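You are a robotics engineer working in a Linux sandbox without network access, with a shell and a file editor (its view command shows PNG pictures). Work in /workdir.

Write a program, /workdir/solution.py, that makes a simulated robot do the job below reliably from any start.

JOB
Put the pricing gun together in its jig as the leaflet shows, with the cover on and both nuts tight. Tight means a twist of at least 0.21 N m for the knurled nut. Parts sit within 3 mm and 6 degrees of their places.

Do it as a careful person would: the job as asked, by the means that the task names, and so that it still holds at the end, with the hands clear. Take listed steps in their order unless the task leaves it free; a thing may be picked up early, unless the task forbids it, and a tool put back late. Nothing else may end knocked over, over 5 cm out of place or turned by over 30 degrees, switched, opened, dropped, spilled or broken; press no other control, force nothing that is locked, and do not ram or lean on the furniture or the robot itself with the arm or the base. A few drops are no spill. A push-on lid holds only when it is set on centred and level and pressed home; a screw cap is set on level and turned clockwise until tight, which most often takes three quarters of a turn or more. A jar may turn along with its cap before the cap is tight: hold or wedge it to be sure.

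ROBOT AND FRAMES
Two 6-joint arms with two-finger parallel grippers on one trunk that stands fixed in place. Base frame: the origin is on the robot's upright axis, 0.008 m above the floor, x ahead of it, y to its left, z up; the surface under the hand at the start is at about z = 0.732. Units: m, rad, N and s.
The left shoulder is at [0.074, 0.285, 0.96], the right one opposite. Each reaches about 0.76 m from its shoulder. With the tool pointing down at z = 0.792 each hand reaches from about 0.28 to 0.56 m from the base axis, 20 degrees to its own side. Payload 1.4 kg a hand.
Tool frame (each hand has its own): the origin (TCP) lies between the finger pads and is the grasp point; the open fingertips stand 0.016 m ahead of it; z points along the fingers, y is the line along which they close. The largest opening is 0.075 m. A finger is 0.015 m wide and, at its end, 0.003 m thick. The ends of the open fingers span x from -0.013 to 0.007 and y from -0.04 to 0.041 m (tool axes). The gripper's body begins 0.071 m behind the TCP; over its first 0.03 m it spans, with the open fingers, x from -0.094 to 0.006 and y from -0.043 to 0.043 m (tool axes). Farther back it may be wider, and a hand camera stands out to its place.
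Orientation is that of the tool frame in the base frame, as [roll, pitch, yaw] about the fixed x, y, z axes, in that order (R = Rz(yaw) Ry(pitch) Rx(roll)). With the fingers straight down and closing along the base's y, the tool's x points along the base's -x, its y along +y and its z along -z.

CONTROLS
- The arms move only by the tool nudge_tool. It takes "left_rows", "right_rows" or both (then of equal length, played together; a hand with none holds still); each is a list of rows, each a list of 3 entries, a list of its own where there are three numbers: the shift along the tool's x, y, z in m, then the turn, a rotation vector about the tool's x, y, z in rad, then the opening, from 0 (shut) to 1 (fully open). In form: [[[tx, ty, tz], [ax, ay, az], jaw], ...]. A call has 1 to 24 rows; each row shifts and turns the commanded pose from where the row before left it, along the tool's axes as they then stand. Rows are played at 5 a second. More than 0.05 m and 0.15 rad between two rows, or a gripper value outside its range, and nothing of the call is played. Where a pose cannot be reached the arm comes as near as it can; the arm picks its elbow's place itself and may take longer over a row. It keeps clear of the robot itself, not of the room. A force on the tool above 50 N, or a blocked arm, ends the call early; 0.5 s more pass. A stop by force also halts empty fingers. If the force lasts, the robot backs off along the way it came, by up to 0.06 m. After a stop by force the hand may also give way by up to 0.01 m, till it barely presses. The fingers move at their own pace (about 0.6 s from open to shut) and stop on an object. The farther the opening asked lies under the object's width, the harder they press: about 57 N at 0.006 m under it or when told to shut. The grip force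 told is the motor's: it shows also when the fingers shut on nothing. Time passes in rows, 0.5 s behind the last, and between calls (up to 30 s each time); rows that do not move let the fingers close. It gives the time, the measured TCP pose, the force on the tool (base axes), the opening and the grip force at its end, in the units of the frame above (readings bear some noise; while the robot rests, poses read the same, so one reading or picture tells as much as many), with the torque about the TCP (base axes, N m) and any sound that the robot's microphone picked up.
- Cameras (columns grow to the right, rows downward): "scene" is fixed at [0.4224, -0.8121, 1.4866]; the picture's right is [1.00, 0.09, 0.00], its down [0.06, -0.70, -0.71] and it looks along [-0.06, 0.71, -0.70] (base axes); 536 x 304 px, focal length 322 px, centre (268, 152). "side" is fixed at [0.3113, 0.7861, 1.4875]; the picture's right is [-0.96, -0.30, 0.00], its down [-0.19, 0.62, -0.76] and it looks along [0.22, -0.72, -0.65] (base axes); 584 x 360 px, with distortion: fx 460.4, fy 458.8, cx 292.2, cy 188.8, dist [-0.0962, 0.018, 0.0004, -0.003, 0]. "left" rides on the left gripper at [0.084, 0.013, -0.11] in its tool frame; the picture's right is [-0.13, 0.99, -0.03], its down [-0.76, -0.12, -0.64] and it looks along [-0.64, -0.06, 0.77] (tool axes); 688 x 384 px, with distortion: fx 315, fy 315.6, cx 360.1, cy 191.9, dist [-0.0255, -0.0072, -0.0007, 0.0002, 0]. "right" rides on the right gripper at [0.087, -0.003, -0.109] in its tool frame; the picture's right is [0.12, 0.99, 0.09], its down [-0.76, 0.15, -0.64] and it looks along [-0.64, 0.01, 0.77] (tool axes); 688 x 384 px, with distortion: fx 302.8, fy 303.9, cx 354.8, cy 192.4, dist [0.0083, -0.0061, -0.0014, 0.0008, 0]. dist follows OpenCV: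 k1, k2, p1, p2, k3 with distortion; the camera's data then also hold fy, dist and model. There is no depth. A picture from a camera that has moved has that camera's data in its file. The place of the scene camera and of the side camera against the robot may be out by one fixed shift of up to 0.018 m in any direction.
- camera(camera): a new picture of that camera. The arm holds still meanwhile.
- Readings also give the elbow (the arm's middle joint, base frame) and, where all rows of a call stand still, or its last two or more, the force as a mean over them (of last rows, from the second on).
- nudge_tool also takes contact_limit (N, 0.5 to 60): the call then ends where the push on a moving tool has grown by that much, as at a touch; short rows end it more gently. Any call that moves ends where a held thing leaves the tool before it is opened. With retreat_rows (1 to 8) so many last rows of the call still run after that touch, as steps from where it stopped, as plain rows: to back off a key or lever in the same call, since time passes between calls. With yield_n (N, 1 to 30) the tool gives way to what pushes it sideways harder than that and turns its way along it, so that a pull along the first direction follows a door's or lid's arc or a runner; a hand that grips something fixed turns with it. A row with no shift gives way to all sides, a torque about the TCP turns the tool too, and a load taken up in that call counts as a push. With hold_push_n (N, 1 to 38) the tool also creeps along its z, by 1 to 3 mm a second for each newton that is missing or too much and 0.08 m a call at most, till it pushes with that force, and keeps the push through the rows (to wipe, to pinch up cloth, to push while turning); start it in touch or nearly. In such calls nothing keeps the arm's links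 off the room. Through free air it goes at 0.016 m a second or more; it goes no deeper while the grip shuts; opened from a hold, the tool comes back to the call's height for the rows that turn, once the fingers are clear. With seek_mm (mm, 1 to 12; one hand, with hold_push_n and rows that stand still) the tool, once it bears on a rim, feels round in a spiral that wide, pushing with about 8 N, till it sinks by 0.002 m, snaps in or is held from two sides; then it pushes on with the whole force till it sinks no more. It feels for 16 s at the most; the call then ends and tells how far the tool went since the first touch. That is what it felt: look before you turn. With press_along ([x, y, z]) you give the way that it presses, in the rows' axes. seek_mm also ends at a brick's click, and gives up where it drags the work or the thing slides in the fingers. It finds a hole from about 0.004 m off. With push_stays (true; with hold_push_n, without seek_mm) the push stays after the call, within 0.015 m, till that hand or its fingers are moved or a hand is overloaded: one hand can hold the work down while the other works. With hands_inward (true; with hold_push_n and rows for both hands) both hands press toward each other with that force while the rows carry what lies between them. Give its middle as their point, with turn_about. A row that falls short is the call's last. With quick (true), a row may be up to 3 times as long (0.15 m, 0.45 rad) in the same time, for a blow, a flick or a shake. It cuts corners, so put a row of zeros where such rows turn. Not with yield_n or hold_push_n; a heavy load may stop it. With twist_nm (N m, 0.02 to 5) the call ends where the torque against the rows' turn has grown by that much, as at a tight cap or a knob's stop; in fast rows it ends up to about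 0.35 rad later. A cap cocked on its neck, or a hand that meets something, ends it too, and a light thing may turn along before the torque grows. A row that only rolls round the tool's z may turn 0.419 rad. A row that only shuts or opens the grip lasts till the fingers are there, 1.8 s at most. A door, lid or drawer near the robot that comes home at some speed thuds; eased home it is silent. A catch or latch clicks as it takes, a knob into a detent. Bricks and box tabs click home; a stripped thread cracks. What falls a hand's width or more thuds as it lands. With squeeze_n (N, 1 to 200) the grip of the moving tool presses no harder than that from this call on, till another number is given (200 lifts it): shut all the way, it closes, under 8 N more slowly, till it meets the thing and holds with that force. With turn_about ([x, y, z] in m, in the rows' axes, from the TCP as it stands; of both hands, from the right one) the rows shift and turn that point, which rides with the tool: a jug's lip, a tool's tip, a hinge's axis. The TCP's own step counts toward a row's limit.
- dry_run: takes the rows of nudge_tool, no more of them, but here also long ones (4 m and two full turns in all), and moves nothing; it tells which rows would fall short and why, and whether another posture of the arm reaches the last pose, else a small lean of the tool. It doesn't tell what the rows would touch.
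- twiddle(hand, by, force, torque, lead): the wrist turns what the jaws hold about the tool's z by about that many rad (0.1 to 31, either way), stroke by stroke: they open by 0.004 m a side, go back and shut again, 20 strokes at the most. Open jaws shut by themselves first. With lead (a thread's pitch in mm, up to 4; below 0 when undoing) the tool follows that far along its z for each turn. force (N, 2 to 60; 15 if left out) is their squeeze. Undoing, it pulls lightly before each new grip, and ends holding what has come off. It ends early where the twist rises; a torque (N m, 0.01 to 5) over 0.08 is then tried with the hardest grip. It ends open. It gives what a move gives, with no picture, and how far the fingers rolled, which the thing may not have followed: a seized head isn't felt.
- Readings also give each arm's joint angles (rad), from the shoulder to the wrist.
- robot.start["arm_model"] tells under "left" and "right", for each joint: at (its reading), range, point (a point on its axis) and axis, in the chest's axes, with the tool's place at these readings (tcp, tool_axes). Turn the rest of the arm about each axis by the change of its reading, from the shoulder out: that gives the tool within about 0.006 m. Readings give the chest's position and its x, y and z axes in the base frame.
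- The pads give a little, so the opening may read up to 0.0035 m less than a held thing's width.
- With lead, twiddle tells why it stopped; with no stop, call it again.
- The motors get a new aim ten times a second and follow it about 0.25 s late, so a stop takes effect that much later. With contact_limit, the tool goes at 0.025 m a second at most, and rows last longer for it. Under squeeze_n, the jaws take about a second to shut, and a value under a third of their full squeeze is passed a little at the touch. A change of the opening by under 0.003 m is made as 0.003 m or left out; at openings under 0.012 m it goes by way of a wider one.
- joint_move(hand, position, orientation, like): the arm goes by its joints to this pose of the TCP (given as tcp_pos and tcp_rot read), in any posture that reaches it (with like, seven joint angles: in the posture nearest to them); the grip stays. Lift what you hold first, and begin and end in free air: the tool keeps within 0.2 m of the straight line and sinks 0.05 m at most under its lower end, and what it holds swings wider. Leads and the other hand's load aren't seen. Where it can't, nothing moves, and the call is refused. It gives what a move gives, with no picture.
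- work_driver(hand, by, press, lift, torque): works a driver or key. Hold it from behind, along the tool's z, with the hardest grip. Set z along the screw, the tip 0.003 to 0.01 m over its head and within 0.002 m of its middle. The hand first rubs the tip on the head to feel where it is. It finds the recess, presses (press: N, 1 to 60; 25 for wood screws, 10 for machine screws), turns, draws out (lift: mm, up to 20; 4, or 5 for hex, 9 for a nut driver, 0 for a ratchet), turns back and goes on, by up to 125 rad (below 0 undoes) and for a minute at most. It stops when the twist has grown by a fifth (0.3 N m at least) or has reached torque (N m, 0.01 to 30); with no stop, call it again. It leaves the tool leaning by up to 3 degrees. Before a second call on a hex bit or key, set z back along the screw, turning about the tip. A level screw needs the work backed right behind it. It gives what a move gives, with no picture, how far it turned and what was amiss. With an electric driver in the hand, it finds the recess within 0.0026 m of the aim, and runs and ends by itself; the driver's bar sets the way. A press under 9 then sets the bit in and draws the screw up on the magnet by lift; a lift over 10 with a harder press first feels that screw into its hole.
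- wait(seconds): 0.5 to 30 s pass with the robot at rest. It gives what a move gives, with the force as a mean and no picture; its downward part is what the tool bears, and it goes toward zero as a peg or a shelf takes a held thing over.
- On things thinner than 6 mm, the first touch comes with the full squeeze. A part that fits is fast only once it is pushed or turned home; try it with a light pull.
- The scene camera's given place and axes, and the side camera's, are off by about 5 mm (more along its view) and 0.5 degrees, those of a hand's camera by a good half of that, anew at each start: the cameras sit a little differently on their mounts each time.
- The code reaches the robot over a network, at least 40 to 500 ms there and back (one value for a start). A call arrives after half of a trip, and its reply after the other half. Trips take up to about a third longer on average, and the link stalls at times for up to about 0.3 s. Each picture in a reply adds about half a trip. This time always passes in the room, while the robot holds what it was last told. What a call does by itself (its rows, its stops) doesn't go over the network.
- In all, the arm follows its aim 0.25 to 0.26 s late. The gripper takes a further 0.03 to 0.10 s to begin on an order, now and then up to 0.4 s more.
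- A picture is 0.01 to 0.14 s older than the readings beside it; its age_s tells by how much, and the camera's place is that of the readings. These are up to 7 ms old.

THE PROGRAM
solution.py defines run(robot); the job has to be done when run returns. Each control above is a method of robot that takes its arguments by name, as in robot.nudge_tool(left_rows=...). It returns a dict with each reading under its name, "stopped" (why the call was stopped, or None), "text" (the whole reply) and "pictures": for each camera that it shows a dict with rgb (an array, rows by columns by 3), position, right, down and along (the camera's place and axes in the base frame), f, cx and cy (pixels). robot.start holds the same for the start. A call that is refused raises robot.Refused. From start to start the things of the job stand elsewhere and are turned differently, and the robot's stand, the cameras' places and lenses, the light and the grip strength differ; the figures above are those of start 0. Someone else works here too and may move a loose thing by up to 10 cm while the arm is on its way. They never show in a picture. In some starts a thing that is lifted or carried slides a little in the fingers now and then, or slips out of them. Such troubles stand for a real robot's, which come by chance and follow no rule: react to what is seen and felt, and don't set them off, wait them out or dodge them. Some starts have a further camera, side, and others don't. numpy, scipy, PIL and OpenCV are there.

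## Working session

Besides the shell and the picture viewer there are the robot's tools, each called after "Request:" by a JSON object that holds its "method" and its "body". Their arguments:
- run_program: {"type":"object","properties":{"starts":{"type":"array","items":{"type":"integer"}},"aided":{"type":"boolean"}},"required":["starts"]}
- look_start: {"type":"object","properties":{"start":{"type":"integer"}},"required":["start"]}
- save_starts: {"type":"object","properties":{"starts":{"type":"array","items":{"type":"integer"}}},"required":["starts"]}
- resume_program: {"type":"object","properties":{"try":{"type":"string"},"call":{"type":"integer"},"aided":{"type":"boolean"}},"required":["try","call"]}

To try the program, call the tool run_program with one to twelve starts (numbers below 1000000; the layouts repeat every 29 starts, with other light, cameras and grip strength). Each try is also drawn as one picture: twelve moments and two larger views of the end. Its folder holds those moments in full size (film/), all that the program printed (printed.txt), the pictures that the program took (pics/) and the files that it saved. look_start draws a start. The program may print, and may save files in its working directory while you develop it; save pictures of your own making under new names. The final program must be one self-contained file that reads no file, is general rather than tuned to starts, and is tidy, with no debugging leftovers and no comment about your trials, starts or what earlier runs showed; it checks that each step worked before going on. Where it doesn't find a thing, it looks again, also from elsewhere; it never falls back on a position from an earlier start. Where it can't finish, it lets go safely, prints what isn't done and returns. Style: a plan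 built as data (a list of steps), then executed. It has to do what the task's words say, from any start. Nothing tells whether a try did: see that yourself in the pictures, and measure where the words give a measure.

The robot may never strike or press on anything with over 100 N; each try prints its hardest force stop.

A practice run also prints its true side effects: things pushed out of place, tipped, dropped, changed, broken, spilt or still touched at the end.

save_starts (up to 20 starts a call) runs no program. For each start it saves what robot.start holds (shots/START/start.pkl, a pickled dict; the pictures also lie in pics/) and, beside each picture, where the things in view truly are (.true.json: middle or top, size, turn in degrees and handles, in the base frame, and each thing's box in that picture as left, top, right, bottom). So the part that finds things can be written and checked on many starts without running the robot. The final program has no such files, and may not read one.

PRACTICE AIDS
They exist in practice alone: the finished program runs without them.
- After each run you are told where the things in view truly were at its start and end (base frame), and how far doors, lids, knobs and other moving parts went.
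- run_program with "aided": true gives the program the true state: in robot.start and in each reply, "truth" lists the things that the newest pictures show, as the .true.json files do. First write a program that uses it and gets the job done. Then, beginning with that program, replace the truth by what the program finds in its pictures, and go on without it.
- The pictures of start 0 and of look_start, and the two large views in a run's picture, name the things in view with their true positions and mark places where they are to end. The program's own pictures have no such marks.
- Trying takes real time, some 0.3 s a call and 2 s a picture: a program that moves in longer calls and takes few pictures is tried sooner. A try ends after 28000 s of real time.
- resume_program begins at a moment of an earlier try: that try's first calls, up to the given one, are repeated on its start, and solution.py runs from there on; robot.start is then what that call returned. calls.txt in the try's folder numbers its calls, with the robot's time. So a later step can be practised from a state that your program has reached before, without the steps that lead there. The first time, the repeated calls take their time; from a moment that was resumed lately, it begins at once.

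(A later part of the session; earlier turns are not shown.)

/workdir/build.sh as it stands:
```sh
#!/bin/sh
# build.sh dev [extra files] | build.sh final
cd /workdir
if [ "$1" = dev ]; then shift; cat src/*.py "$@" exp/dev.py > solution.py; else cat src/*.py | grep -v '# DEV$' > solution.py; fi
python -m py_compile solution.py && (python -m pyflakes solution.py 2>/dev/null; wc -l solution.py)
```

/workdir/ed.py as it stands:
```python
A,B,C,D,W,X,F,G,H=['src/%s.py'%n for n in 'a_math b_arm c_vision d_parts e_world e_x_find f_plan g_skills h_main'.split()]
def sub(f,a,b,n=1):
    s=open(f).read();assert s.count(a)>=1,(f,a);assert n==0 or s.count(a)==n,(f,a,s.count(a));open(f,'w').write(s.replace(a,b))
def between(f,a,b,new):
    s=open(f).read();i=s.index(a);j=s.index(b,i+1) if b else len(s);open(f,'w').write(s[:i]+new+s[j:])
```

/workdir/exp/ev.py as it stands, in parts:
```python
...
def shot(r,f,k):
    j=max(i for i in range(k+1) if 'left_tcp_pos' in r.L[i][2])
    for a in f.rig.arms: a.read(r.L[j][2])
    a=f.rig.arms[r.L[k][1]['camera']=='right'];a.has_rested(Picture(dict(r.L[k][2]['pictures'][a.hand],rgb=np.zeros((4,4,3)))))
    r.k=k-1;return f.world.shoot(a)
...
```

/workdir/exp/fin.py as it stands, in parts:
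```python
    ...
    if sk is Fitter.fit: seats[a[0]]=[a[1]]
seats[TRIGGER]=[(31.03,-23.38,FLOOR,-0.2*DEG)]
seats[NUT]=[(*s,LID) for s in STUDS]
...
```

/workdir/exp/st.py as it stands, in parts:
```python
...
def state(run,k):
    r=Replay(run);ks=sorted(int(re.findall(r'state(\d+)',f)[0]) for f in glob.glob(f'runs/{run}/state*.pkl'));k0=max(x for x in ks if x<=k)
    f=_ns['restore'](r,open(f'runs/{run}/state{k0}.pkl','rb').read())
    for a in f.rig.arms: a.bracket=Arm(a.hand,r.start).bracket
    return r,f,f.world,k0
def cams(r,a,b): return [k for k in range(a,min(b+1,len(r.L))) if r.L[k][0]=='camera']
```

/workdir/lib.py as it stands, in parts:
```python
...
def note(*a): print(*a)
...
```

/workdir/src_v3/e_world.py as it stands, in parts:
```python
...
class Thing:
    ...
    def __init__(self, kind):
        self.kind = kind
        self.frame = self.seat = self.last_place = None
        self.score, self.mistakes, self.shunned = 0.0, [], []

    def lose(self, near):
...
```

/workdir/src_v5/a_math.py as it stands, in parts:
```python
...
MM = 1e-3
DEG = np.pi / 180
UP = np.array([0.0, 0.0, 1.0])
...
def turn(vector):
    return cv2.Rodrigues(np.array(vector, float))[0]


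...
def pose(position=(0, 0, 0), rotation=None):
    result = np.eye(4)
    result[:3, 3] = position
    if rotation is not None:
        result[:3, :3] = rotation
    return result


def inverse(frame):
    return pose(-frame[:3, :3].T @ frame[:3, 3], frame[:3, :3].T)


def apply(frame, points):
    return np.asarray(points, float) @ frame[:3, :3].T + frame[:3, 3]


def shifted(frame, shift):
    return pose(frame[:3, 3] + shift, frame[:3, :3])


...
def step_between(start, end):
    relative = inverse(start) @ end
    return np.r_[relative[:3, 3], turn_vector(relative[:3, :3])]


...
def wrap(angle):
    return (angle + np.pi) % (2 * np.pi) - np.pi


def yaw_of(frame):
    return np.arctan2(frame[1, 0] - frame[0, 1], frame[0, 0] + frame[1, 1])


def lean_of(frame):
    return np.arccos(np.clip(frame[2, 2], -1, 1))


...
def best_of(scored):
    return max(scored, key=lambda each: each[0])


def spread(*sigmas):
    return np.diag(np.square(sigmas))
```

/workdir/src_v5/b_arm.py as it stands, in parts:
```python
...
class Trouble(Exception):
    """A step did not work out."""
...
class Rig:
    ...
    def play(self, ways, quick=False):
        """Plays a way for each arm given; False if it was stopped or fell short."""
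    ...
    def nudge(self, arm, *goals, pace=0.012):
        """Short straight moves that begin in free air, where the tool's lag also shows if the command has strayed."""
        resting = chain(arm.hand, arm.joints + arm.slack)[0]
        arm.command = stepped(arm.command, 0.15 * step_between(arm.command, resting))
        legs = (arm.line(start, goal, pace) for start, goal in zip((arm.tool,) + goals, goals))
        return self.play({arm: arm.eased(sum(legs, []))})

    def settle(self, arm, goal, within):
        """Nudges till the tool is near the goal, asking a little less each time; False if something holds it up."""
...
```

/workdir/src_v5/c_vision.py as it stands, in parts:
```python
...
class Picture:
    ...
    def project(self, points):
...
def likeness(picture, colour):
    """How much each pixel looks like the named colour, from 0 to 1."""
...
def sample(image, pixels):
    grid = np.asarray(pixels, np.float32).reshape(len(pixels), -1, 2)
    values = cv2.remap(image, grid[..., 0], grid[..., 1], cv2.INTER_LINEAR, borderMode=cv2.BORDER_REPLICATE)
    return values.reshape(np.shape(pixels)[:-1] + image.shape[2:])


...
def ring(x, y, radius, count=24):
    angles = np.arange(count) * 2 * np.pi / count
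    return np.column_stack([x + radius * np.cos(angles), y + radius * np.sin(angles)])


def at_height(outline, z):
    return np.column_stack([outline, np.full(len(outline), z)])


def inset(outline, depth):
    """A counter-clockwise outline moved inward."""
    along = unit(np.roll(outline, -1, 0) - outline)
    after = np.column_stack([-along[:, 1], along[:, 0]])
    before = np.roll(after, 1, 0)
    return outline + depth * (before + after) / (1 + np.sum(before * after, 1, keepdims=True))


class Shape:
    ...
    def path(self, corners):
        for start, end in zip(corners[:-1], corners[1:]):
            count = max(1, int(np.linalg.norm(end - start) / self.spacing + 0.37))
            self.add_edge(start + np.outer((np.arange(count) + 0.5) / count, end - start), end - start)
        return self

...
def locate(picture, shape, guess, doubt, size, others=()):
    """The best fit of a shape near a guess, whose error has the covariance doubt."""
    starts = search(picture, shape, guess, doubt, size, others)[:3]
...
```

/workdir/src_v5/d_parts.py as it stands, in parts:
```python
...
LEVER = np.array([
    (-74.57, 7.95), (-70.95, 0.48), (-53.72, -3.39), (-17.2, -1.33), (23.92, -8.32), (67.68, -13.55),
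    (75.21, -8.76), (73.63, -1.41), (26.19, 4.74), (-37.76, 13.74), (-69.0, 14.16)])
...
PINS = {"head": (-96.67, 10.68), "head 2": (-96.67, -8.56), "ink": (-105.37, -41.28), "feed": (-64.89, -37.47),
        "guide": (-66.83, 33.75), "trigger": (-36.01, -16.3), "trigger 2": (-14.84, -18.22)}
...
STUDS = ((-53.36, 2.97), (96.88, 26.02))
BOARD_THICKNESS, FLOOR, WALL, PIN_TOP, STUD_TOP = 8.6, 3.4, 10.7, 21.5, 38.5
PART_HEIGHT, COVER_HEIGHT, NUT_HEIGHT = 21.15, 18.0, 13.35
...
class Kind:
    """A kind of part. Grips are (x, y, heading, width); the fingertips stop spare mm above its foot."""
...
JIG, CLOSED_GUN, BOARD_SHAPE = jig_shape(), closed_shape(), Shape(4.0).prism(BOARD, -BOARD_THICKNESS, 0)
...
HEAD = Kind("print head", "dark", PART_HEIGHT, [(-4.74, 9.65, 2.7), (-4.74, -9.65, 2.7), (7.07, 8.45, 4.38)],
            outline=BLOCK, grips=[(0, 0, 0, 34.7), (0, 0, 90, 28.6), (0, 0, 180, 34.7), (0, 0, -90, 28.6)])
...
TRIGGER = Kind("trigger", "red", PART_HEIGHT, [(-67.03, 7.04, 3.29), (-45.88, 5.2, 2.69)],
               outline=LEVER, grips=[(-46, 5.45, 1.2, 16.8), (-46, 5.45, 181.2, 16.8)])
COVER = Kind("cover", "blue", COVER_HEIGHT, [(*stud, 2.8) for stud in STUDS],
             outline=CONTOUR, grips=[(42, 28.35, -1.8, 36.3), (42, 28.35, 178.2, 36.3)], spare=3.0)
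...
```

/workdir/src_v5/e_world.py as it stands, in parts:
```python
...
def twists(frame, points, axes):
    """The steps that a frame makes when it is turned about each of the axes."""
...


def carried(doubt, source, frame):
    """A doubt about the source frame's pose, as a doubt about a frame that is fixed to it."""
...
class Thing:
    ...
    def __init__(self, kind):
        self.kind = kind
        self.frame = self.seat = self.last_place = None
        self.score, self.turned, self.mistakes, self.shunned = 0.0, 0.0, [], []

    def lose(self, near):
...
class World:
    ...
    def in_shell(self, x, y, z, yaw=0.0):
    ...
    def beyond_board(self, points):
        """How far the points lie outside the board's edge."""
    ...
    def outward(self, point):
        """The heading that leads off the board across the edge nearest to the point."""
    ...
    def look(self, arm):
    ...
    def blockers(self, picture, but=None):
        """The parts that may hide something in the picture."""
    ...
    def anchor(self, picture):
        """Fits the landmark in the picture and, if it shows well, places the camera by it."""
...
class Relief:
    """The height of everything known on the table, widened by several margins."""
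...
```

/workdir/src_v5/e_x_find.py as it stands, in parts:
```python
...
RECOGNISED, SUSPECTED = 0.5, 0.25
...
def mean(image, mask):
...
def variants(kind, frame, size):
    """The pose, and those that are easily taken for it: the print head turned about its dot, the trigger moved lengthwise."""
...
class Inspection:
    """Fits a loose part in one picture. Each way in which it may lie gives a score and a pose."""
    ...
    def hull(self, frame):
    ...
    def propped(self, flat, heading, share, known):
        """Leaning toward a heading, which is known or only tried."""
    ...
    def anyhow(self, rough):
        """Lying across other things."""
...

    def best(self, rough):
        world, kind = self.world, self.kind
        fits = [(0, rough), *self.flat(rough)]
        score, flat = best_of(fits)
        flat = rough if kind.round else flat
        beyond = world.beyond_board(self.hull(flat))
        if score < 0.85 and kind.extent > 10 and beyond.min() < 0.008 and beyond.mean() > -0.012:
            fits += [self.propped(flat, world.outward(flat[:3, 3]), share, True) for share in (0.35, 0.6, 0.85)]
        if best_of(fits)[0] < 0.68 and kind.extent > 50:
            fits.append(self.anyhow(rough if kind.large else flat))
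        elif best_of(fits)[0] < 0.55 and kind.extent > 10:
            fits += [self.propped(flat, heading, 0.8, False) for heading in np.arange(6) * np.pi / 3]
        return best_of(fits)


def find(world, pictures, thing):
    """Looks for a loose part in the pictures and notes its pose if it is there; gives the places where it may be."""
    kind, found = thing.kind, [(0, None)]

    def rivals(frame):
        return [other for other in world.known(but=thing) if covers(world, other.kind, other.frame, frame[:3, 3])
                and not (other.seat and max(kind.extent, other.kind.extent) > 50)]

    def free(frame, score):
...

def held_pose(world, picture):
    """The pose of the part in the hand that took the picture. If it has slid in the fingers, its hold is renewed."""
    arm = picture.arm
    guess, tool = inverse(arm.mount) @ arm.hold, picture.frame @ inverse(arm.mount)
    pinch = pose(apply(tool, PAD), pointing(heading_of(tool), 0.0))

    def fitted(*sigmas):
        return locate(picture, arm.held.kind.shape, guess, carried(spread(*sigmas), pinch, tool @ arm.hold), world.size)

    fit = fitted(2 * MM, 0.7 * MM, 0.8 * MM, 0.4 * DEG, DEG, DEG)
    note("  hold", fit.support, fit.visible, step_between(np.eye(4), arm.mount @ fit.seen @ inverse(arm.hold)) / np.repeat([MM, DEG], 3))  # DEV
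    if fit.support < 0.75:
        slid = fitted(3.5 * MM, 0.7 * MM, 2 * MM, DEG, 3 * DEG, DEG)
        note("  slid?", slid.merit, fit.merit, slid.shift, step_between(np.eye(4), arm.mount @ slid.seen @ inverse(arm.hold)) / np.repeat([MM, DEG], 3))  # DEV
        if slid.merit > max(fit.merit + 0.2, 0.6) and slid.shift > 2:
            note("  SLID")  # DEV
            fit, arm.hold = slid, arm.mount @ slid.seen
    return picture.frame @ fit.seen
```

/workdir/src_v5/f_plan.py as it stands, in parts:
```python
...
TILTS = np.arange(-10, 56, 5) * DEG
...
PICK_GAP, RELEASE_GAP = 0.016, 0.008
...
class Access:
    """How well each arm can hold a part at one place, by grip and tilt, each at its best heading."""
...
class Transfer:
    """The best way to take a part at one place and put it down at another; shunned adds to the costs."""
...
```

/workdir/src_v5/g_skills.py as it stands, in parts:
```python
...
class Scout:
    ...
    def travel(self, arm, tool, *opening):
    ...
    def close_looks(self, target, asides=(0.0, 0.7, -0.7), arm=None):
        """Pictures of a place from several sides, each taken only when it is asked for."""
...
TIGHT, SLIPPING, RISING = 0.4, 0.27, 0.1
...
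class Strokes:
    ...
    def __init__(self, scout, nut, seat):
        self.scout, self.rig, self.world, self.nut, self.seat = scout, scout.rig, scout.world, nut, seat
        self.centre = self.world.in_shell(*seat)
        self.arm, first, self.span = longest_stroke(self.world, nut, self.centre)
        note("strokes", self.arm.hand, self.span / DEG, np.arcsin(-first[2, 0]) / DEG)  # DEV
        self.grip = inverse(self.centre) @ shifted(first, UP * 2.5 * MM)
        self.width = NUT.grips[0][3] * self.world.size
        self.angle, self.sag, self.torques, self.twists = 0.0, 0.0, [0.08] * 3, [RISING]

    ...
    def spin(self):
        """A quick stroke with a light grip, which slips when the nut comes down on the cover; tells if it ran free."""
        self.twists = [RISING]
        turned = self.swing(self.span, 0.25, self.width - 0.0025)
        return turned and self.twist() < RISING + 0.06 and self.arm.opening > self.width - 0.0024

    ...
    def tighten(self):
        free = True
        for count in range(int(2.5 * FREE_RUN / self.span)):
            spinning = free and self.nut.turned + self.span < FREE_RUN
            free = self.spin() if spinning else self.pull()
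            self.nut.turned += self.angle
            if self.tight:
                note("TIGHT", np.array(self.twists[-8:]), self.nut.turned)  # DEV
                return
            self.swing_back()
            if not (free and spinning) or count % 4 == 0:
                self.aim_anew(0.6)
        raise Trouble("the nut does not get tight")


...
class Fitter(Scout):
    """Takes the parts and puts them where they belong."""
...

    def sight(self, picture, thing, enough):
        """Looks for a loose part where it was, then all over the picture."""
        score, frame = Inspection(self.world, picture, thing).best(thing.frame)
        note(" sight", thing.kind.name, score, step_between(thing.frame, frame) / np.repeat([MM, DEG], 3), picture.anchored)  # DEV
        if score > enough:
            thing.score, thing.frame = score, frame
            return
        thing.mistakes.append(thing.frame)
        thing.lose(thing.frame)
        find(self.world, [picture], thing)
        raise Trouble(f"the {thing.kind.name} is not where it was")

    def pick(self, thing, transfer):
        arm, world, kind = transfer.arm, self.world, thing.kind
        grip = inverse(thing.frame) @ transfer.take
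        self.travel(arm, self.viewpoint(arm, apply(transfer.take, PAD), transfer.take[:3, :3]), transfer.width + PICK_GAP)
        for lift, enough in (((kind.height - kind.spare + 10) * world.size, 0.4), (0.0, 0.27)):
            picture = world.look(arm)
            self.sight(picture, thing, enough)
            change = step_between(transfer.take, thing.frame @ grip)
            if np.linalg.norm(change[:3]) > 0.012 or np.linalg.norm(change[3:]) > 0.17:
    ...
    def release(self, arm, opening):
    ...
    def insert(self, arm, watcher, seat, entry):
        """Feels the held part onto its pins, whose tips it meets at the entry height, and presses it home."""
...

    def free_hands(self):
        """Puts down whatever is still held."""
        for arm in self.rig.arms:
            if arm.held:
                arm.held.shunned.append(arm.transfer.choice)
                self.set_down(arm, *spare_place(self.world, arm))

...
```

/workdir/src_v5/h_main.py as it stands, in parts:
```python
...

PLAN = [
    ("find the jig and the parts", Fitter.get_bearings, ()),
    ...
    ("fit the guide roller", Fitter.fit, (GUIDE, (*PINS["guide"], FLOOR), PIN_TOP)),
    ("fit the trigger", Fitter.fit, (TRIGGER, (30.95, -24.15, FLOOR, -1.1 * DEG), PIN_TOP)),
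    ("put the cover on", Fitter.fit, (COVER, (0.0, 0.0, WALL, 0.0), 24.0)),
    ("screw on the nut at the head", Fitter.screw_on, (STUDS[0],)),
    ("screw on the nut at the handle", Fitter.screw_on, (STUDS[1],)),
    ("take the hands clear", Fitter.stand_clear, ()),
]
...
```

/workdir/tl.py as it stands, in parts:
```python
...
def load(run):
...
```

View /workdir/v/a.png

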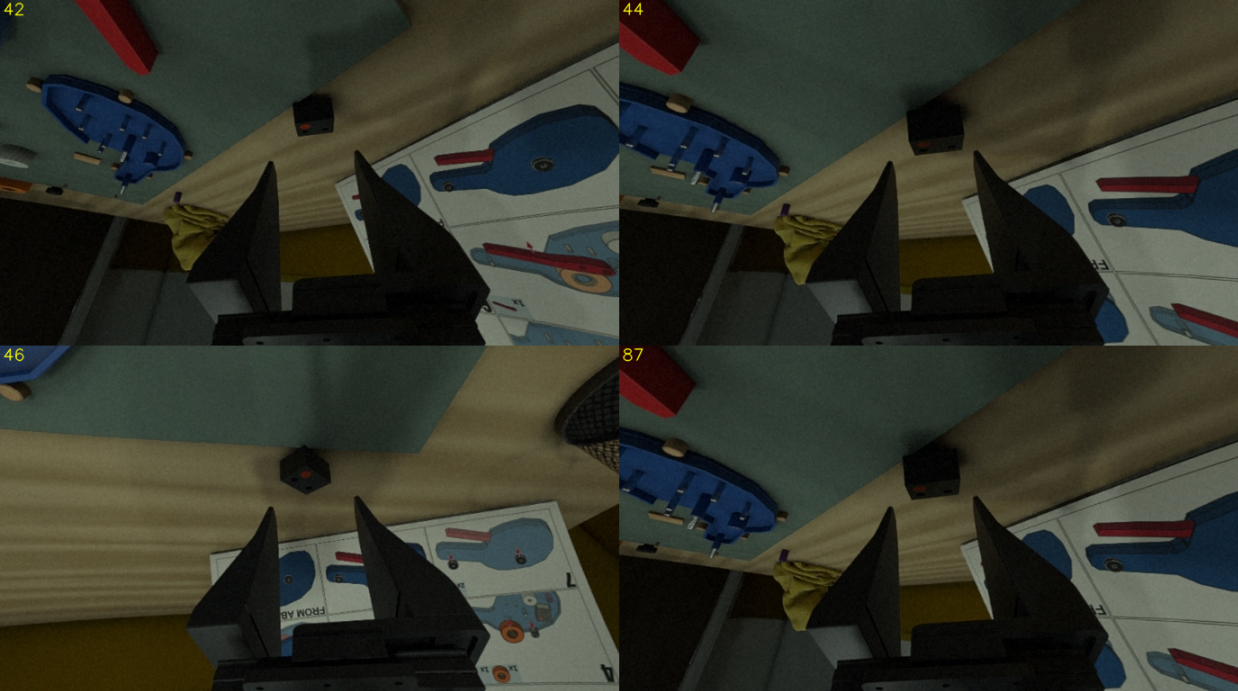

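```bash
cd /workdir && export OMP_NUM_THREADS=1 && cat > exp/t5.py <<'EOF'
import sys,re,glob;sys.path.insert(0,'.')
from exp.st import *
L=load('027_start1033')
for k,(n,a,o) in enumerate(L):
    T={t['name'].split()[-1]:t for t in o.get('truth') or []}
    if k>180 and 'lever' in T and n=='camera': print(k,*[(x,(np.array(T[x]['centre'][:2])*1e3).round().astype(int).tolist(),int(T[x]['yaw'])) for x in('lever','shell','cover','board') if x in T])
r,f,W,_=state('027_start1042',44);th=[t for t in W.things if t.kind is HEAD][0];g=th.frame;print(g[:3,3],lean_of(g)/DEG,yaw_of(g)/DEG)
for k in (42,44,46,48,50,52,54,85,87,89,97):
    p=shot(r,f,k);W.anchor(p);I=Inspection(W,p,th)
    s,fr=best_of([I.propped(g,W.outward(g[:3,3]),sh,True) for sh in(.35,.6,.85)])
    seen=I.to_camera@fr
    dot=p.project(apply(seen,at_height(ring(*HEAD.marks[2][:2],2.5),HEAD.height)*W.size));face=p.project(apply(seen,at_height(inset(HEAD.outline,3),HEAD.height)*W.size))
    print(k,'%.2f'%s,step_between(g,fr)/np.repeat([MM,DEG],3),'red like %.2f'%sample(likeness(p,'red'),dot).mean(),'dot',np.array([sample(t,dot).mean() for t in p.tones]),'face',np.array([np.median(sample(t,face)) for t in p.tones]))
EOF
python exp/t5.py; sed -n '/STEP screw on the nut at the head/,/TIGHT/p' runs/027_start1033/dbg.txt | grep -E "swing|aim" | head -24 | cut -c1-140
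```

```text
182 ('lever', [497, -63], -96) ('shell', [522, -35], -95) ('cover', [521, -36], -95) ('board', [463, -28], -95)
183 ('lever', [497, -63], -96) ('shell', [522, -35], -95) ('cover', [521, -36], -95) ('board', [463, -28], -95)
185 ('lever', [497, -63], -96) ('shell', [522, -35], -95) ('cover', [521, -36], -95) ('board', [463, -28], -95)
187 ('lever', [497, -62], -97) ('shell', [522, -35], -96) ('cover', [522, -35], -96) ('board', [463, -28], -95)
189 ('lever', [497, -62], -97) ('shell', [522, -35], -96) ('cover', [522, -35], -96) ('board', [463, -28], -95)
193 ('lever', [497, -62], -97) ('shell', [522, -35], -96) ('cover', [522, -35], -96) ('board', [463, -28], -95)
194 ('lever', [497, -62], -97) ('shell', [522, -35], -96) ('cover', [522, -35], -96) ('board', [463, -28], -95)
198 ('lever', [497, -62], -97) ('shell', [523, -35], -95) ('cover', [522, -35], -95) ('board', [463, -28], -95)
207 ('lever', [497, -63], -96) ('shell', [523, -35], -95) ('cover', [522, -35], -95) ('board', [463, -28], -95)
216 ('lever', [498, -63], -95) ('shell', [523, -35], -95) ('cover', [522, -35], -95) ('board', [463, -28], -95)
217 ('lever', [498, -63], -95) ('shell', [523, -35], -95) ('cover', [522, -35], -95) ('board', [463, -28], -95)
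226 ('lever', [498, -63], -94) ('shell', [522, -35], -96) ('cover', [522, -35], -96) ('board', [463, -28], -95)
233 ('lever', [499, -63], -94) ('shell', [522, -35], -96) ('cover', [522, -35], -96) ('board', [463, -28], -95)
234 ('lever', [499, -63], -94) ('shell', [522, -35], -96) ('cover', [522, -35], -96) ('board', [463, -28], -95)
247 ('lever', [499, -63], -94) ('shell', [522, -35], -96) ('cover', [522, -35], -96) ('board', [463, -28], -95)
250 ('lever', [499, -63], -94) ('shell', [522, -35], -96) ('cover', [522, -35], -96) ('board', [463, -28], -95)
252 ('lever', [499, -63], -94) ('shell', [522, -35], -96) ('cover', [522, -35], -96) ('board', [463, -28], -95)
255 ('lever', [499, -63], -94) ('shell', [522, -35], -96) ('cover', [522, -35], -96) ('board', [463, -28], -95)
257 ('lever', [499, -63], -94) ('shell', [522, -35], -96) ('cover', [522, -35], -96) ('board', [463, -28], -95)
259 ('lever', [499, -63], -94) ('shell', [522, -35], -96) ('cover', [522, -35], -96) ('board', [463, -28], -95)
261 ('lever', [499, -63], -94) ('shell', [522, -35], -96) ('cover', [522, -35], -96) ('board', [463, -28], -95)
263 ('lever', [499, -63], -94) ('shell', [522, -35], -96) ('cover', [522, -35], -96) ('board', [463, -28], -95)
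265 ('lever', [498, -63], -94) ('shell', [522, -35], -96) ('cover', [522, -35], -96) ('board', [463, -28], -95)
268 ('lever', [498, -63], -94) ('shell', [522, -35], -96) ('cover', [522, -35], -96) ('board', [463, -28], -95)
272 ('lever', [499, -63], -94) ('shell', [522, -35], -96) ('cover', [522, -35], -96) ('board', [463, -28], -95)
273 ('lever', [499, -63], -94) ('shell', [522, -35], -96) ('cover', [522, -35], -96) ('board', [463, -28], -95)
282 ('lever', [499, -63], -94) ('shell', [522, -35], -96) ('cover', [522, -35], -96) ('board', [463, -28], -95)
291 ('lever', [499, -63], -93) ('shell', [522, -35], -96) ('cover', [522, -35], -96) ('board', [463, -28], -95)
300 ('lever', [500, -63], -93) ('shell', [522, -35], -96) ('cover', [522, -35], -96) ('board', [463, -28], -95)
315 ('lever', [500, -63], -93) ('shell', [522, -35], -96) ('cover', [522, -35], -96) ('board', [463, -28], -95)
[0.606 0.278 0.738] 12.87197069371994 136.46660295201846
42 0.82 [-0.839 -0.473  0.283  0.164  0.768 -0.789] red like 1.00 dot [-0.465  1.022 -0.372] face [-0.785  0.185 -0.023]
44 0.87 [-0.803 -0.054  0.226  0.189  0.461 -0.749] red like 0.99 dot [-0.904  0.81  -0.349] face [-0.928  0.206 -0.117]
46 0.87 [-0.748 -0.018  0.464  0.506  0.141 -0.987] red like 1.00 dot [-0.649  0.947 -0.276] face [-0.911  0.153  0.055]
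48 0.86 [-1.693  0.257  0.393  0.131  0.209 -0.7  ] red like 1.00 dot [-0.609  0.926 -0.212] face [-0.886  0.149  0.03 ]
50 0.85 [-1.151 -0.585  0.352  0.163  0.348 -1.018] red like 1.00 dot [-0.568  0.901 -0.247] face [-0.852  0.114  0.006]
52 0.85 [ 0.786 -0.606  0.288  0.817  0.248 -1.066] red like 1.00 dot [-0.705  0.782 -0.175] face [-1.011  0.178  0.081]
54 0.86 [-0.067 -0.941  0.363  0.329  0.309 -0.953] red like 1.00 dot [-0.543  0.87  -0.226] face [-0.859  0.159 -0.002]
85 0.87 [-0.921 -0.42   0.377  0.127  0.562 -0.767] red like 1.00 dot [-0.475  1.037 -0.398] face [-0.778  0.179 -0.006]
87 0.84 [-0.633 -0.139  0.238  0.004  0.523 -0.739] red like 0.98 dot [-0.941  0.804 -0.361] face [-0.927  0.187 -0.12 ]
89 0.87 [-1.363 -0.168  0.521  0.416 -0.011 -1.165] red like 1.00 dot [-0.548  0.896 -0.242] face [-0.885  0.173  0.046]
97 0.85 [-0.903 -0.35   0.34  -0.131  0.661 -0.734] red like 1.00 dot [-0.51   1.024 -0.429] face [-0.711  0.173  0.006]
194  aim [-0.72  0.05  1.39] True
196  swing 2.44 True open -0.67 [-10.4   3.7   0.2] [-3.3   6.45 -4.78 -1.39 -0.07  0.95]
197  swing 0.0 True open 16.43 [-7.4  6.4  0.7] [ 1.32 -0.16 -0.23  0.29  0.24  0.18]
198  aim [-1.15 -0.29  1.15] True
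199  swing 2.44 True open -0.67 [-9.3  4.6 -0.2] [-3.68  5.99 -4.05 -1.27 -0.17  1.03]
200  swing 0.0 True open 16.23 [-7.9  7.7  1. ] [-0.66 -0.27  1.25 -0.1   0.22  0.17]
201  swing 2.44 True open -0.37 [-8.4  3.4  0.5] [-4.1   6.29 -3.76 -1.12 -0.47  1.19]
202  swing 0.0 True open 15.63 [-7.8  7.7 -0.3] [0.96 1.26 0.32 0.04 0.34 0.22]
203  swing 2.44 True open -0.97 [-11.    3.8   0.2] [-0.53  3.65 -2.89 -0.72 -0.02  0.86]
204  swing 0.0 True open 16.23 [-7.5  8.1  0.1] [-1.05  1.05  0.88 -0.11  0.33 -0.16]
205  swing 2.44 True open -0.67 [-8.4  3.5  0.6] [-4.56  7.18 -5.8  -1.41  0.08  1.3 ]
206  swing 0.0 True open 16.43 [-5.7  6.2  0.1] [ 0.69  1.16  1.24 -0.19  0.1   0.13]
207  aim [-1.47 -0.72  1.23] True
208  swing 2.44 True open -0.37 [-11.3   3.4   0.4] [-2.23  6.12 -3.63 -1.1  -0.06  1.13]
209  swing 0.0 True open 15.63 [-7.3  7.2  0.5] [0.42 0.29 0.61 0.27 0.23 0.22]
210  swing 2.44 True open -0.67 [-11.8   3.4  -0.3] [-2.35  6.27 -4.97 -1.43 -0.36  1.01]
211  swing 0.0 True open 16.23 [-9.  8.  0.] [ 0.38  1.02 -0.64 -0.04  0.09 -0.06]
212  swing 2.44 True open -0.37 [-12.    5.3   0.9] [-0.8   3.58 -3.79 -0.88 -0.01  0.71]
213  swing 0.0 True open 15.63 [ 5.3 -4.9 -1.1] [ 0.71 -0.31  1.24 -0.08  0.09  0.13]
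214  swing 2.44 True open -0.67 [-10.6   4.4  -0.8] [-2.89  6.4  -4.   -1.22  0.09  0.82]
215  swing 0.0 True open 16.43 [-7.3  7.1 -0.3] [ 0.   -0.03 -1.1  -0.05  0.32 -0.06]
217  aim [-1.54 -1.    1.34] True
218  swing 2.44 True open -0.67 [12.9 -4.4  0.6] [-1.72  3.12 -2.23 -0.25  0.06  0.48]
219  swing 0.0 True open 16.23 [-8.2  8.  -0.4] [ 0.35  0.89  0.26 -0.08  0.09  0.13]
```

```bash
cd /workdir && export OMP_NUM_THREADS=1 && python - <<'EOF'
from ed import *
between(X,'    def best(self, rough):','def find(world','''    def astride(self, frame, shares):
        """Leaning over the board's edge, if it is near that."""
        beyond = self.world.beyond_board(self.hull(frame))
        near = self.kind.extent > 10 and beyond.min() < 0.008 and beyond.mean() > -0.012
        return [self.propped(frame, self.world.outward(frame[:3, 3]), share, True) for share in shares if near]

    def best(self, rough):
        kind, fits = self.kind, [(0, rough), *self.flat(rough)]
        flat = best_of(fits)[1]
        for start in [rough] if kind.round else [rough, flat]:
            fits += self.astride(start, (0.35, 0.6, 0.85)) if best_of(fits)[0] < 0.85 else []
        for start in variants(kind, rough, self.world.size)[1:]:
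            fits += self.astride(start, (0.6,)) if best_of(fits)[0] < 0.68 else []
        if best_of(fits)[0] < 0.68 and kind.extent > 50:
            fits.append(self.anyhow(rough if kind.large else flat))
        elif best_of(fits)[0] < 0.55 and kind.extent > 10:
            fits += [self.propped(rough, heading, 0.8, False) for heading in np.arange(6) * np.pi / 3]
        return best_of(fits)


''')
sub(X,'def held_pose(world, picture):','''def trigger_offset(world, picture, seat):
    """How far the trigger's middle has swung aside about its pins; None if the picture does not show it."""
    frame, pivot, to_camera = world.in_shell(*seat), world.in_shell(*PINS["trigger 2"], FLOOR), inverse(picture.frame)
    doubt = carried(spread(0.5 * MM, 0.4 * MM, 0.5 * MM, 0.003, 0.003, 2 * DEG), pivot, frame)
    others = world.blockers(picture) + [(CLOSED_GUN, to_camera @ world.shell)]
    fit = locate(picture, TRIGGER.shape, to_camera @ frame, doubt, world.size, others)
    note("  offset", fit.support, fit.count, step_between(frame, picture.frame @ fit.seen) / np.repeat([MM, DEG], 3), picture.anchored)  # DEV
    shown = picture.anchored and fit.support > 0.55 and fit.count > 30
    return step_between(frame, picture.frame @ fit.seen)[1] if shown else None


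def held_pose(world, picture):''')
sub(D,'COVER = Kind(','''TRIGGER_END = Kind("trigger", "red", PART_HEIGHT,
                   outline=LEVER, grips=[(56, -5.65, -7.1, 12.9), (56, -5.65, 172.9, 12.9)], spare=10.0)
COVER = Kind(''')
sub(G,'    def free_hands(self):','''    def lies_straight(self, seat):
        for picture in self.close_looks(self.world.in_shell(*seat)[:3, 3]):
            offset = trigger_offset(self.world, picture, seat)
            if offset is not None:
                return abs(offset) < 0.0015
        raise Trouble("the trigger is not to be seen")

    def straighten(self, seat):
        """Swings the trigger back by its free end if the work on a nut has shaken it aside."""
        world = self.world
        thing = next(thing for thing in world.things if thing.kind is TRIGGER)
        for _ in range(3):
            if self.lies_straight(seat):
                return
            access = Access(world, Relief(world, but=thing), TRIGGER_END, world.in_shell(*seat))
            transfer = Transfer(world, TRIGGER_END, access, access)
            note("plan end", transfer.arm.hand, np.arcsin(-transfer.take[2, 0]) / DEG, transfer.cost)  # DEV
            arm, grip = transfer.arm, inverse(access.frame) @ transfer.take
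            self.travel(arm, transfer.take, transfer.width + PICK_GAP)
            self.rig.nudge(arm, shifted(transfer.take, UP * 0.03))
            if self.rig.settle(arm, world.look(arm).to_arm @ world.in_shell(*seat) @ grip, 0.001):
                self.rig.play({arm: [transfer.width]})
            self.release(arm, transfer.width + PICK_GAP)
        raise Trouble("the trigger does not lie straight")

    def free_hands(self):''')
between(G,'    def sight(self, picture, thing, enough):','    def pick(','''    def sight(self, picture, thing, enough):
        """Looks for a loose part where it was, then all over the picture. A new yaw needs a clear sight."""
        score, frame = Inspection(self.world, picture, thing).best(thing.frame)
        note(" sight", thing.kind.name, score, step_between(thing.frame, frame) / np.repeat([MM, DEG], 3), picture.anchored)  # DEV
        if score > (enough if abs(wrap(yaw_of(frame) - yaw_of(thing.frame))) < 0.3 else RECOGNISED + 0.05):
            thing.score, thing.frame = score, frame
            return
        thing.mistakes.append(thing.frame)
        thing.lose(thing.frame)
        find(self.world, [picture], thing)
        raise Trouble(f"the {thing.kind.name} is not where it was")

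''')
sub(H,'''PLAN = [''','''# The trigger has play on its pins and creeps one way while a nut is turned, so it is first set a little the other way.
TRIGGER_SEAT, TRIGGER_LEAD = (31.03, -23.3, FLOOR, 0.0), (30.95, -24.15, FLOOR, -1.1 * DEG)

PLAN = [''')
sub(H,'(TRIGGER, (30.95, -24.15, FLOOR, -1.1 * DEG), PIN_TOP)','(TRIGGER, TRIGGER_LEAD, PIN_TOP)')
sub(H,'''    ("screw on the nut at the handle", Fitter.screw_on, (STUDS[1],)),
''','''    ("check the trigger", Fitter.straighten, (TRIGGER_LEAD,)),
    ("screw on the nut at the handle", Fitter.screw_on, (STUDS[1],)),
    ("check the trigger again", Fitter.straighten, (TRIGGER_SEAT,)),
''')
EOF
cat > exp/t6.py <<'EOF'
import sys,re,glob;sys.path.insert(0,'.')
from exp.st import *
r,f,W,_=state('027_start1042',44);th=[t for t in W.things if t.kind is HEAD][0];g=th.frame
for k in (44,46,52,87,97):
    p=shot(r,f,k);W.anchor(p);I=Inspection(W,p,th)
    print(k,[(round(float(s),2),round(wrap(yaw_of(fr)-yaw_of(g))/DEG)) for s,fr in(I.best(v) for v in variants(HEAD,g,W.size)[::5])])
fr=lambda t:pose([*t['centre'][:2],t['foot_top_z'][0]],turn(UP*t['yaw']*DEG))
for d in sorted(glob.glob('runs/027_*')+glob.glob('runs/026_*')):
    if '1042' in d: continue
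    r,f,W,_=state(d[5:],10**6);row=[]
    for k in cams(r,0,10**6)[-5:]:
        T={t['name'].split()[-1]:t for t in r.L[k][2]['truth']};p=shot(r,f,k);W.anchor(p);o=trigger_offset(W,p,TRIGGER_SEAT)
        rel=inverse(fr(T['shell']))@fr(T['lever']) if 'shell' in T and 'lever' in T else None
        row.append(('-' if o is None else '%.1f'%(o*1e3))+'/'+('-' if rel is None else '%.1f'%((rel[1,3]*1e3+23.3*W.size*1e3+yaw_of(rel)*52)/2)))
    th=[t for t in W.things if t.kind is TRIGGER][0];a=Access(W,Relief(W,but=th),TRIGGER_END,W.in_shell(*TRIGGER_SEAT));t=Transfer(W,TRIGGER_END,a,a)
    print(d[5:],*row,t.arm.hand,round(TILTS[t.choice[2]]/DEG),'%.1f'%t.cost,flush=True)
EOF
python exp/t6.py
```

```text
44 [(0.86, -1), (0.85, -1), (0.86, 0)]
46 [(0.87, -1), (0.85, -1), (0.87, -1)]
52 [(0.85, -1), (0.83, -2), (0.83, -2)]
87 [(0.84, -1), (0.82, -1), (0.84, -1)]
97 [(0.86, -1), (0.88, 0), (0.85, -1)]
026_start1021 0.9/1.1 0.5/1.1 0.7/1.1 0.5/1.1 0.5/1.1 right 5 0.7
026_start1022 -0.0/0.8 0.2/1.1 0.2/1.1 0.2/1.1 -0.4/1.1 right 5 0.6
026_start1023 1.0/1.2 1.5/1.2 1.8/2.2 2.1/2.9 1.8/2.9 right 10 0.6
026_start1024 0.1/1.5 0.3/1.9 0.7/1.9 1.0/1.9 1.0/1.9 right 5 0.4
026_start1025 1.2/2.2 1.2/2.7 1.5/2.7 1.6/2.3 1.3/2.3 right 0 0.6
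026_start1026 1.5/1.1 1.5/1.1 1.4/1.5 1.4/1.5 0.8/1.5 right 20 1.3
026_start1027 0.8/1.0 0.7/1.1 0.6/1.1 0.8/1.1 0.6/1.1 right 5 0.5
026_start1028 -0.1/0.8 -0.1/0.8 -0.1/0.8 0.4/1.3 -0.0/1.6 right 5 0.5
026_start1029 -0.6/-0.7 -0.3/0.3 -0.5/0.3 -0.4/0.3 0.1/1.0 right 5 0.4
026_start1030 0.1/0.2 0.1/0.6 0.5/0.6 0.4/0.6 0.3/0.7 right 10 0.8
026_start1031 0.3/0.6 0.7/1.1 0.7/1.1 0.9/1.8 1.4/1.8 right 5 0.3
026_start1032 0.7/0.4 0.7/0.4 0.8/0.9 0.8/0.9 0.6/0.9 right 5 0.2
027_start1033 1.5/2.2 1.5/2.2 2.0/2.7 2.3/3.2 2.6/3.2 right 10 0.6
027_start1034 -0.6/-0.5 -0.8/-0.6 -0.8/-0.6 -0.4/0.2 -0.6/0.1 right 15 0.9
027_start1035 -0.6/0.3 -1.1/-0.2 -1.1/-0.2 -0.8/-0.4 -1.2/-0.4 right 10 1.0
027_start1036 -0.8/-0.6 -1.0/-0.6 -1.1/0.3 -1.4/-0.9 -1.0/-0.2 right 15 0.6
027_start1037 -1.1/-0.6 -0.5/-0.6 0.1/-0.6 0.0/-0.6 0.7/0.6 left 10 1.1
027_start1038 -0.6/-0.5 -0.8/-0.5 -0.7/-0.5 -0.5/0.2 -0.8/0.2 right 5 0.3
027_start1039 -0.4/-0.2 0.1/0.9 0.1/0.2 0.4/0.9 0.3/0.9 right 0 0.5
027_start1040 0.8/1.3 1.1/1.8 0.9/1.8 1.4/2.3 0.7/1.8 right 5 0.4
027_start1041 0.9/1.2 1.2/0.7 1.2/0.7 1.1/1.9 1.1/1.9 right 20 1.1
027_start1043 0.2/-0.2 -0.0/-0.1 0.1/0.4 0.1/0.4 -0.1/0.3 right 5 0.3
027_start88 0.4/0.9 0.6/0.9 0.8/0.9 1.1/1.8 0.6/1.8 right 5 0.4
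```

```bash
cd /workdir && python - <<'EOF'
from ed import *
sub(H,'(31.03, -23.3, FLOOR, 0.0)','(31.03, -23.5, FLOOR, -0.3 * DEG)')
sub(G,'return abs(offset) < 0.0015','return abs(offset) < 0.0013')
EOF
sed -n '/^328 strokes/,$p' runs/027_start1041/dbg.txt | awk '$1>=376 || $1<340' | cut -c1-135 | grep -v "^[0-9]*   twist 0.0" | head -90; sed -n '/STEP fit the ink/,/TROUBLE/p' runs/027_start1036/dbg.txt | grep -v slid | cut -c1-130 | head -40
```

```text
328 strokes right 110.0 30.0
332  aim [ 3.27 -2.14  1.03] True
334  swing 1.92 True open 0.14 [-8.8 -6.8 -0.1] [ 2.82  1.91 -0.28 -0.63  0.17 -0.29]
334   twist 0.24 0.08
335  swing 0.0 True open 16.14 [-11.2  -4.7   1. ] [-2.53  0.14  0.83 -0.16 -0.46 -0.24]
337  aim [ 2.94 -1.74  0.74] True
338  swing 1.92 True open -0.16 [-10.   -7.4  -0.3] [ 2.36  1.76 -0.87 -0.73  0.57 -0.31]
338   twist 0.21 0.08
339  swing 0.0 True open 15.84 [-12.   -3.2  -0.8] [-0.66 -0.34  1.23 -0.13 -0.28 -0.1 ]
376  swing 1.92 True open -0.36 [8.7 6.3 1.4] [ 2.35  2.64 -2.43 -0.55  0.85 -0.22]
376   twist -0.1 0.19
377  swing 0.0 True open 15.64 [-12.   -5.2   0. ] [-0.04  0.88  0.81 -0.31 -0.55  0.19]
378  swing 1.92 True open -0.36 [-4.7 -4.5  0.1] [ 2.69  1.83 -0.89 -0.75  0.92 -0.16]
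378   twist 0.14 0.19
379  swing 0.0 True open 15.64 [11.2  3.9 -0.6] [-1.03 -0.67 -0.02 -0.08 -0.62  0.11]
381  swing 0.15 True open -0.36 [ 9.3  3.8 -0.2] [-1.14  1.7   0.97 -0.33 -0.76  0.05]
381   twist 0.13 0.19
382  swing 0.3 True open -0.36 [ 7.5  3.3 -0.2] [-0.97  1.96  1.03 -0.51 -0.51  0.05]
383  swing 0.7 True open -0.36 [ 9.5  6.2 -1. ] [ 0.04  1.23  0.04 -0.61 -0.22  0.14]
383   twist 0.12 0.18
384  swing 1.1 True open -0.36 [-2.5 -1.   0.7] [ 1.46  2.81  0.7  -0.58  0.28  0.04]
385  swing 1.5 True open -0.36 [-8.2 -5.6 -0.1] [ 3.07  2.91  0.03 -0.56  0.8   0.1 ]
385   twist 0.19 0.18
386  swing 1.9 True open -0.36 [8.5 5.7 0.3] [ 4.11  3.01 -1.45 -0.62  1.09 -0.02]
386   twist -0.06 0.18
387  swing 0.0 True open 15.64 [-12.3  -4.    0.4] [-0.27 -0.01  1.63 -0.16 -0.68  0.25]
388  aim [ 3.46 -2.28  0.42] True
390  swing 0.4 True open -0.86 [9.2 2.6 1. ] [-1.68  3.12  0.56 -0.81 -0.5  -0.55]
390   twist 0.22 0.18
391  swing 0.8 True open -1.06 [ 9.4  4.5 -1.4] [-0.77  3.7  -0.48 -1.46 -0.2  -1.76]
391   twist 0.45 0.19
392  swing 0.95 True open -1.06 [ 1.3  0.8 -0.3] [ 0.54  3.32  0.   -1.52 -0.03 -2.23]
392   twist 0.38 0.19
393  swing 1.1 True open -0.86 [-4.8 -2.6  0.1] [ 1.09  3.43  0.17 -1.44  0.14 -2.57]
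393   twist 0.52 0.19
394  swing 1.25 True open -0.66 [8.4 3.9 0.9] [ 0.18  1.6  -0.32 -1.59  0.42 -2.97]
394   twist 0.47 0.19
395  swing 1.4 True open -0.36 [-5.6 -4.1 -0.3] [ 2.34  2.51 -0.48 -1.33  0.62 -2.36]
395   twist 0.43 0.19
396  swing 1.55 True open -0.66 [-5.6 -4.   0.3] [ 1.85  2.74 -0.24 -0.97  0.4  -1.19]
396   twist 0.22 0.2
397  swing 1.7 True open -1.06 [-6.  -5.4  0.3] [ 2.48  2.16 -0.69 -0.8   0.82 -2.04]
397   twist 0.45 0.2
398  swing 1.85 True open -0.66 [-10.5  -8.   -0.1] [ 2.72  0.87 -0.75 -0.62  0.99 -2.55]
398   twist 0.58 0.2
399   !! ["right hand out of reach, approached as far as the arm can: row 1 (row 1: the arm can't take that pose from this posture; sho
399  swing 0.0 False open 16.34 [-2.9 -1.8 -0.8] [ 2.33  2.73 -2.61  0.48  0.96 -0.27]
400 TROUBLE the hand is held up beside the nut
402   over nut 0.86 100.0 [-0.65 -0.14 -4.91 -0.59 -0.58  0.  ] True
402 strokes right 110.0 30.0
406  aim [ 2.02 -0.44  0.82] True
412  swing 0.15 True open -1.07 [-2.4 -1.5  1. ] [ 2.02  1.19  1.46 -0.99  0.53 -1.61]
412   twist 0.37 0.08
413  swing 0.3 True open -1.07 [-5.7 -3.   2.3] [ 3.78  0.19  0.83 -1.09  0.51 -2.16]
413   twist 0.39 0.08
414  swing 0.45 True open -1.67 [4.7 1.6 1. ] [ 4.64  1.26 -0.44 -0.79  0.86 -1.06]
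414   twist 0.27 0.17
415  swing 0.6 True open -1.87 [-6.  -4.   3.1] [ 6.88  1.23 -1.03 -1.02  1.18 -1.49]
415   twist 0.38 0.27
416   !! ['stopped in row 1 (right hand): the held thing left the tool; the commanded pose is now the measured one']
416  swing 0.75 False open -22.97 [-1.  -0.7 -0.1] [11.19 -0.31 -2.08 -0.06  2.44  0.03]
417 TROUBLE the fingers lost the nut
419   over nut 0.92 107.0 [-0.64 -0.16 -4.89 -0.53 -0.49  0.  ] True
419 strokes right 110.0 30.0
422  aim [5.96 0.   0.88] True
425  swing 0.15 True open -1.07 [ 1.6 -1.4  1.4] [-1.82  2.71  1.07 -1.02 -0.28 -1.96]
425   twist 0.37 0.08
426  swing 0.3 True open -0.67 [ 7.9  2.6 -0.6] [-1.68  1.96  0.62 -0.91 -0.66 -2.67]
426   twist 0.53 0.08
427  swing 0.45 True open -0.37 [11.3  3.8 -0.9] [-3.05  2.88  1.24 -0.97 -0.5  -2.18]
427   twist 0.43 0.23
428  swing 0.6 True open -0.67 [ 3.8  1.  -0.4] [-1.01  2.06  0.53 -1.04 -0.16 -1.18]
428   twist 0.22 0.22
429  swing 0.75 True open -0.87 [-2.5 -1.6  0.7] [-1.25  3.98  0.99 -1.17 -0.17 -2.7 ]
429   twist 0.54 0.29
430  swing 0.9 True open -0.37 [-1.1 -1.4  0.3] [-0.29  2.46  0.86 -1.16 -0.08 -2.48]
430   twist 0.48 0.37
431  swing 1.05 True open -0.57 [ 1.7  0.3 -0.5] [ 0.38  2.09  0.62 -0.75  0.33 -1.47]
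431   twist 0.26 0.32
432  swing 1.2 True open -1.07 [-0.1 -0.5 -0.7] [ 1.3   2.89 -0.06 -0.93  0.3  -1.65]
432   twist 0.25 0.26
433  swing 1.35 True open -0.67 [7.5 3.6 0.9] [ 2.24  3.34 -1.28 -1.14  0.31 -2.91]
433   twist 0.59 0.32
434  swing 1.5 True open -0.57 [-5.1 -4.9 -0.1] [ 3.3   1.35 -0.92 -1.1   0.73 -2.26]
434   twist 0.4 0.37
435  swing 1.65 True open -0.67 [7.5 4.8 0.8] [ 3.17  2.62 -1.54 -0.71  0.44 -1.15]
435   twist 0.1 0.32
436  swing 1.8 True open -1.07 [10.7  7.7  1. ] [ 2.32  1.47 -1.24 -0.75  0.5  -2.09]
436   twist 0.26 0.26
437  swing 1.92 True open -0.67 [-7.4 -5.5  0.9] [ 3.13 -0.41 -0.5  -0.37  0.84 -2.82]
64 STEP fit the ink roller 105.6
64 plan ink roller left 30.03 6.59 False
66  sight ink roller 0.91 [-0.34  1.37 -0.78 -0.08  0.09  0.  ] True
69  sight ink roller 0.87 [ 3.1   0.48  0.94 -0.03 -0.13 -0.  ] False
71  at grip [ 0.2  -1.56  1.7 ] [-1.7  0.3  1. ]
72  shut 10.9 13.01
73   hold 0.62 0.43 [ 0.05 -0.03 -0.44 -0.06 -0.2   0.04]
75   hold 0.72 0.43 [ 1.23  0.14 -1.45 -0.02  0.7   0.02]
75  hover [  3.26   0.01 -30.38] [ 0.07 -1.16 -0.05] True
77   hold 0.67 0.45 [ 1.54 -0.05  0.62  0.01 -0.65 -0.  ]
77  hover [-0.33 -0.72  3.09] [ 0.08  1.13 -0.04] True
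79   hold 0.74 0.44 [ 1.26  0.14 -1.61 -0.04  0.51  0.03]
79  hover [ 2.35 -0.87 -0.34] [ 0.06 -1.26 -0.03] True
81   hold 0.58 0.46 [ 1.43  0.4   0.06 -0.01  0.08  0.01]
81  TRY ink roller miss [-0.64 -0.56  0.34] lag [ 2.36  0.84 12.27] [-6.5  2.  13.6]
83   hold 0.8 0.44 [ 1.51 -0.15 -0.56  0.06  0.09 -0.03]
83  PUSH ink roller miss [-1.71  0.24  6.96] lag [ 3.02  1.4  10.03] [-4.   0.6 11.4]
85   hold 0.95 0.43 [ 1.9  -0.08 -2.64 -0.04  1.3   0.01]
85  PUSH ink roller miss [ 0.46 -0.15  6.96] lag [ 2.78  0.   21.26] [-10.6   1.5  23.6]
87   hold 0.87 0.46 [ 1.27 -0.11 -1.58  0.07  0.48 -0.04]
87  PUSH ink roller miss [-0.39  0.05 10.62] lag [-0.95  0.47 24.44] [-13.4   3.   29.8]
88 TROUBLE the ink roller does not go on
```

```bash
cd /workdir && python - <<'EOF'
from ed import *
sub(W,'self.score, self.turned, self.mistakes, self.shunned = 0.0, 0.0, [], []','''self.score, self.mistakes, self.shunned = 0.0, [], []
        self.turned, self.twists = 0.0, []''')
sub(G,'self.angle, self.sag, self.torques, self.twists = 0.0, 0.0, [0.08] * 3, [RISING]','''self.angle, self.sag, self.torques, self.twists = 0.0, 0.0, [0.08] * 3, nut.twists
        self.twists.append(RISING)''')
sub(G,'        self.twists = [RISING]\n','        self.twists[:] = [RISING]\n')
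sub(G,'''self.nut.turned)  # DEV
                return
''','''self.nut.turned)  # DEV
                self.twists.clear()
                return
''')
sub('exp/fin.py','seats[TRIGGER]=[(31.03,-23.38,FLOOR,-0.2*DEG)]','seats[TRIGGER]=[(31.03,-23.38,FLOOR,-0.2*DEG)]')
EOF
./build.sh dev
```

```text
1999 solution.py
```

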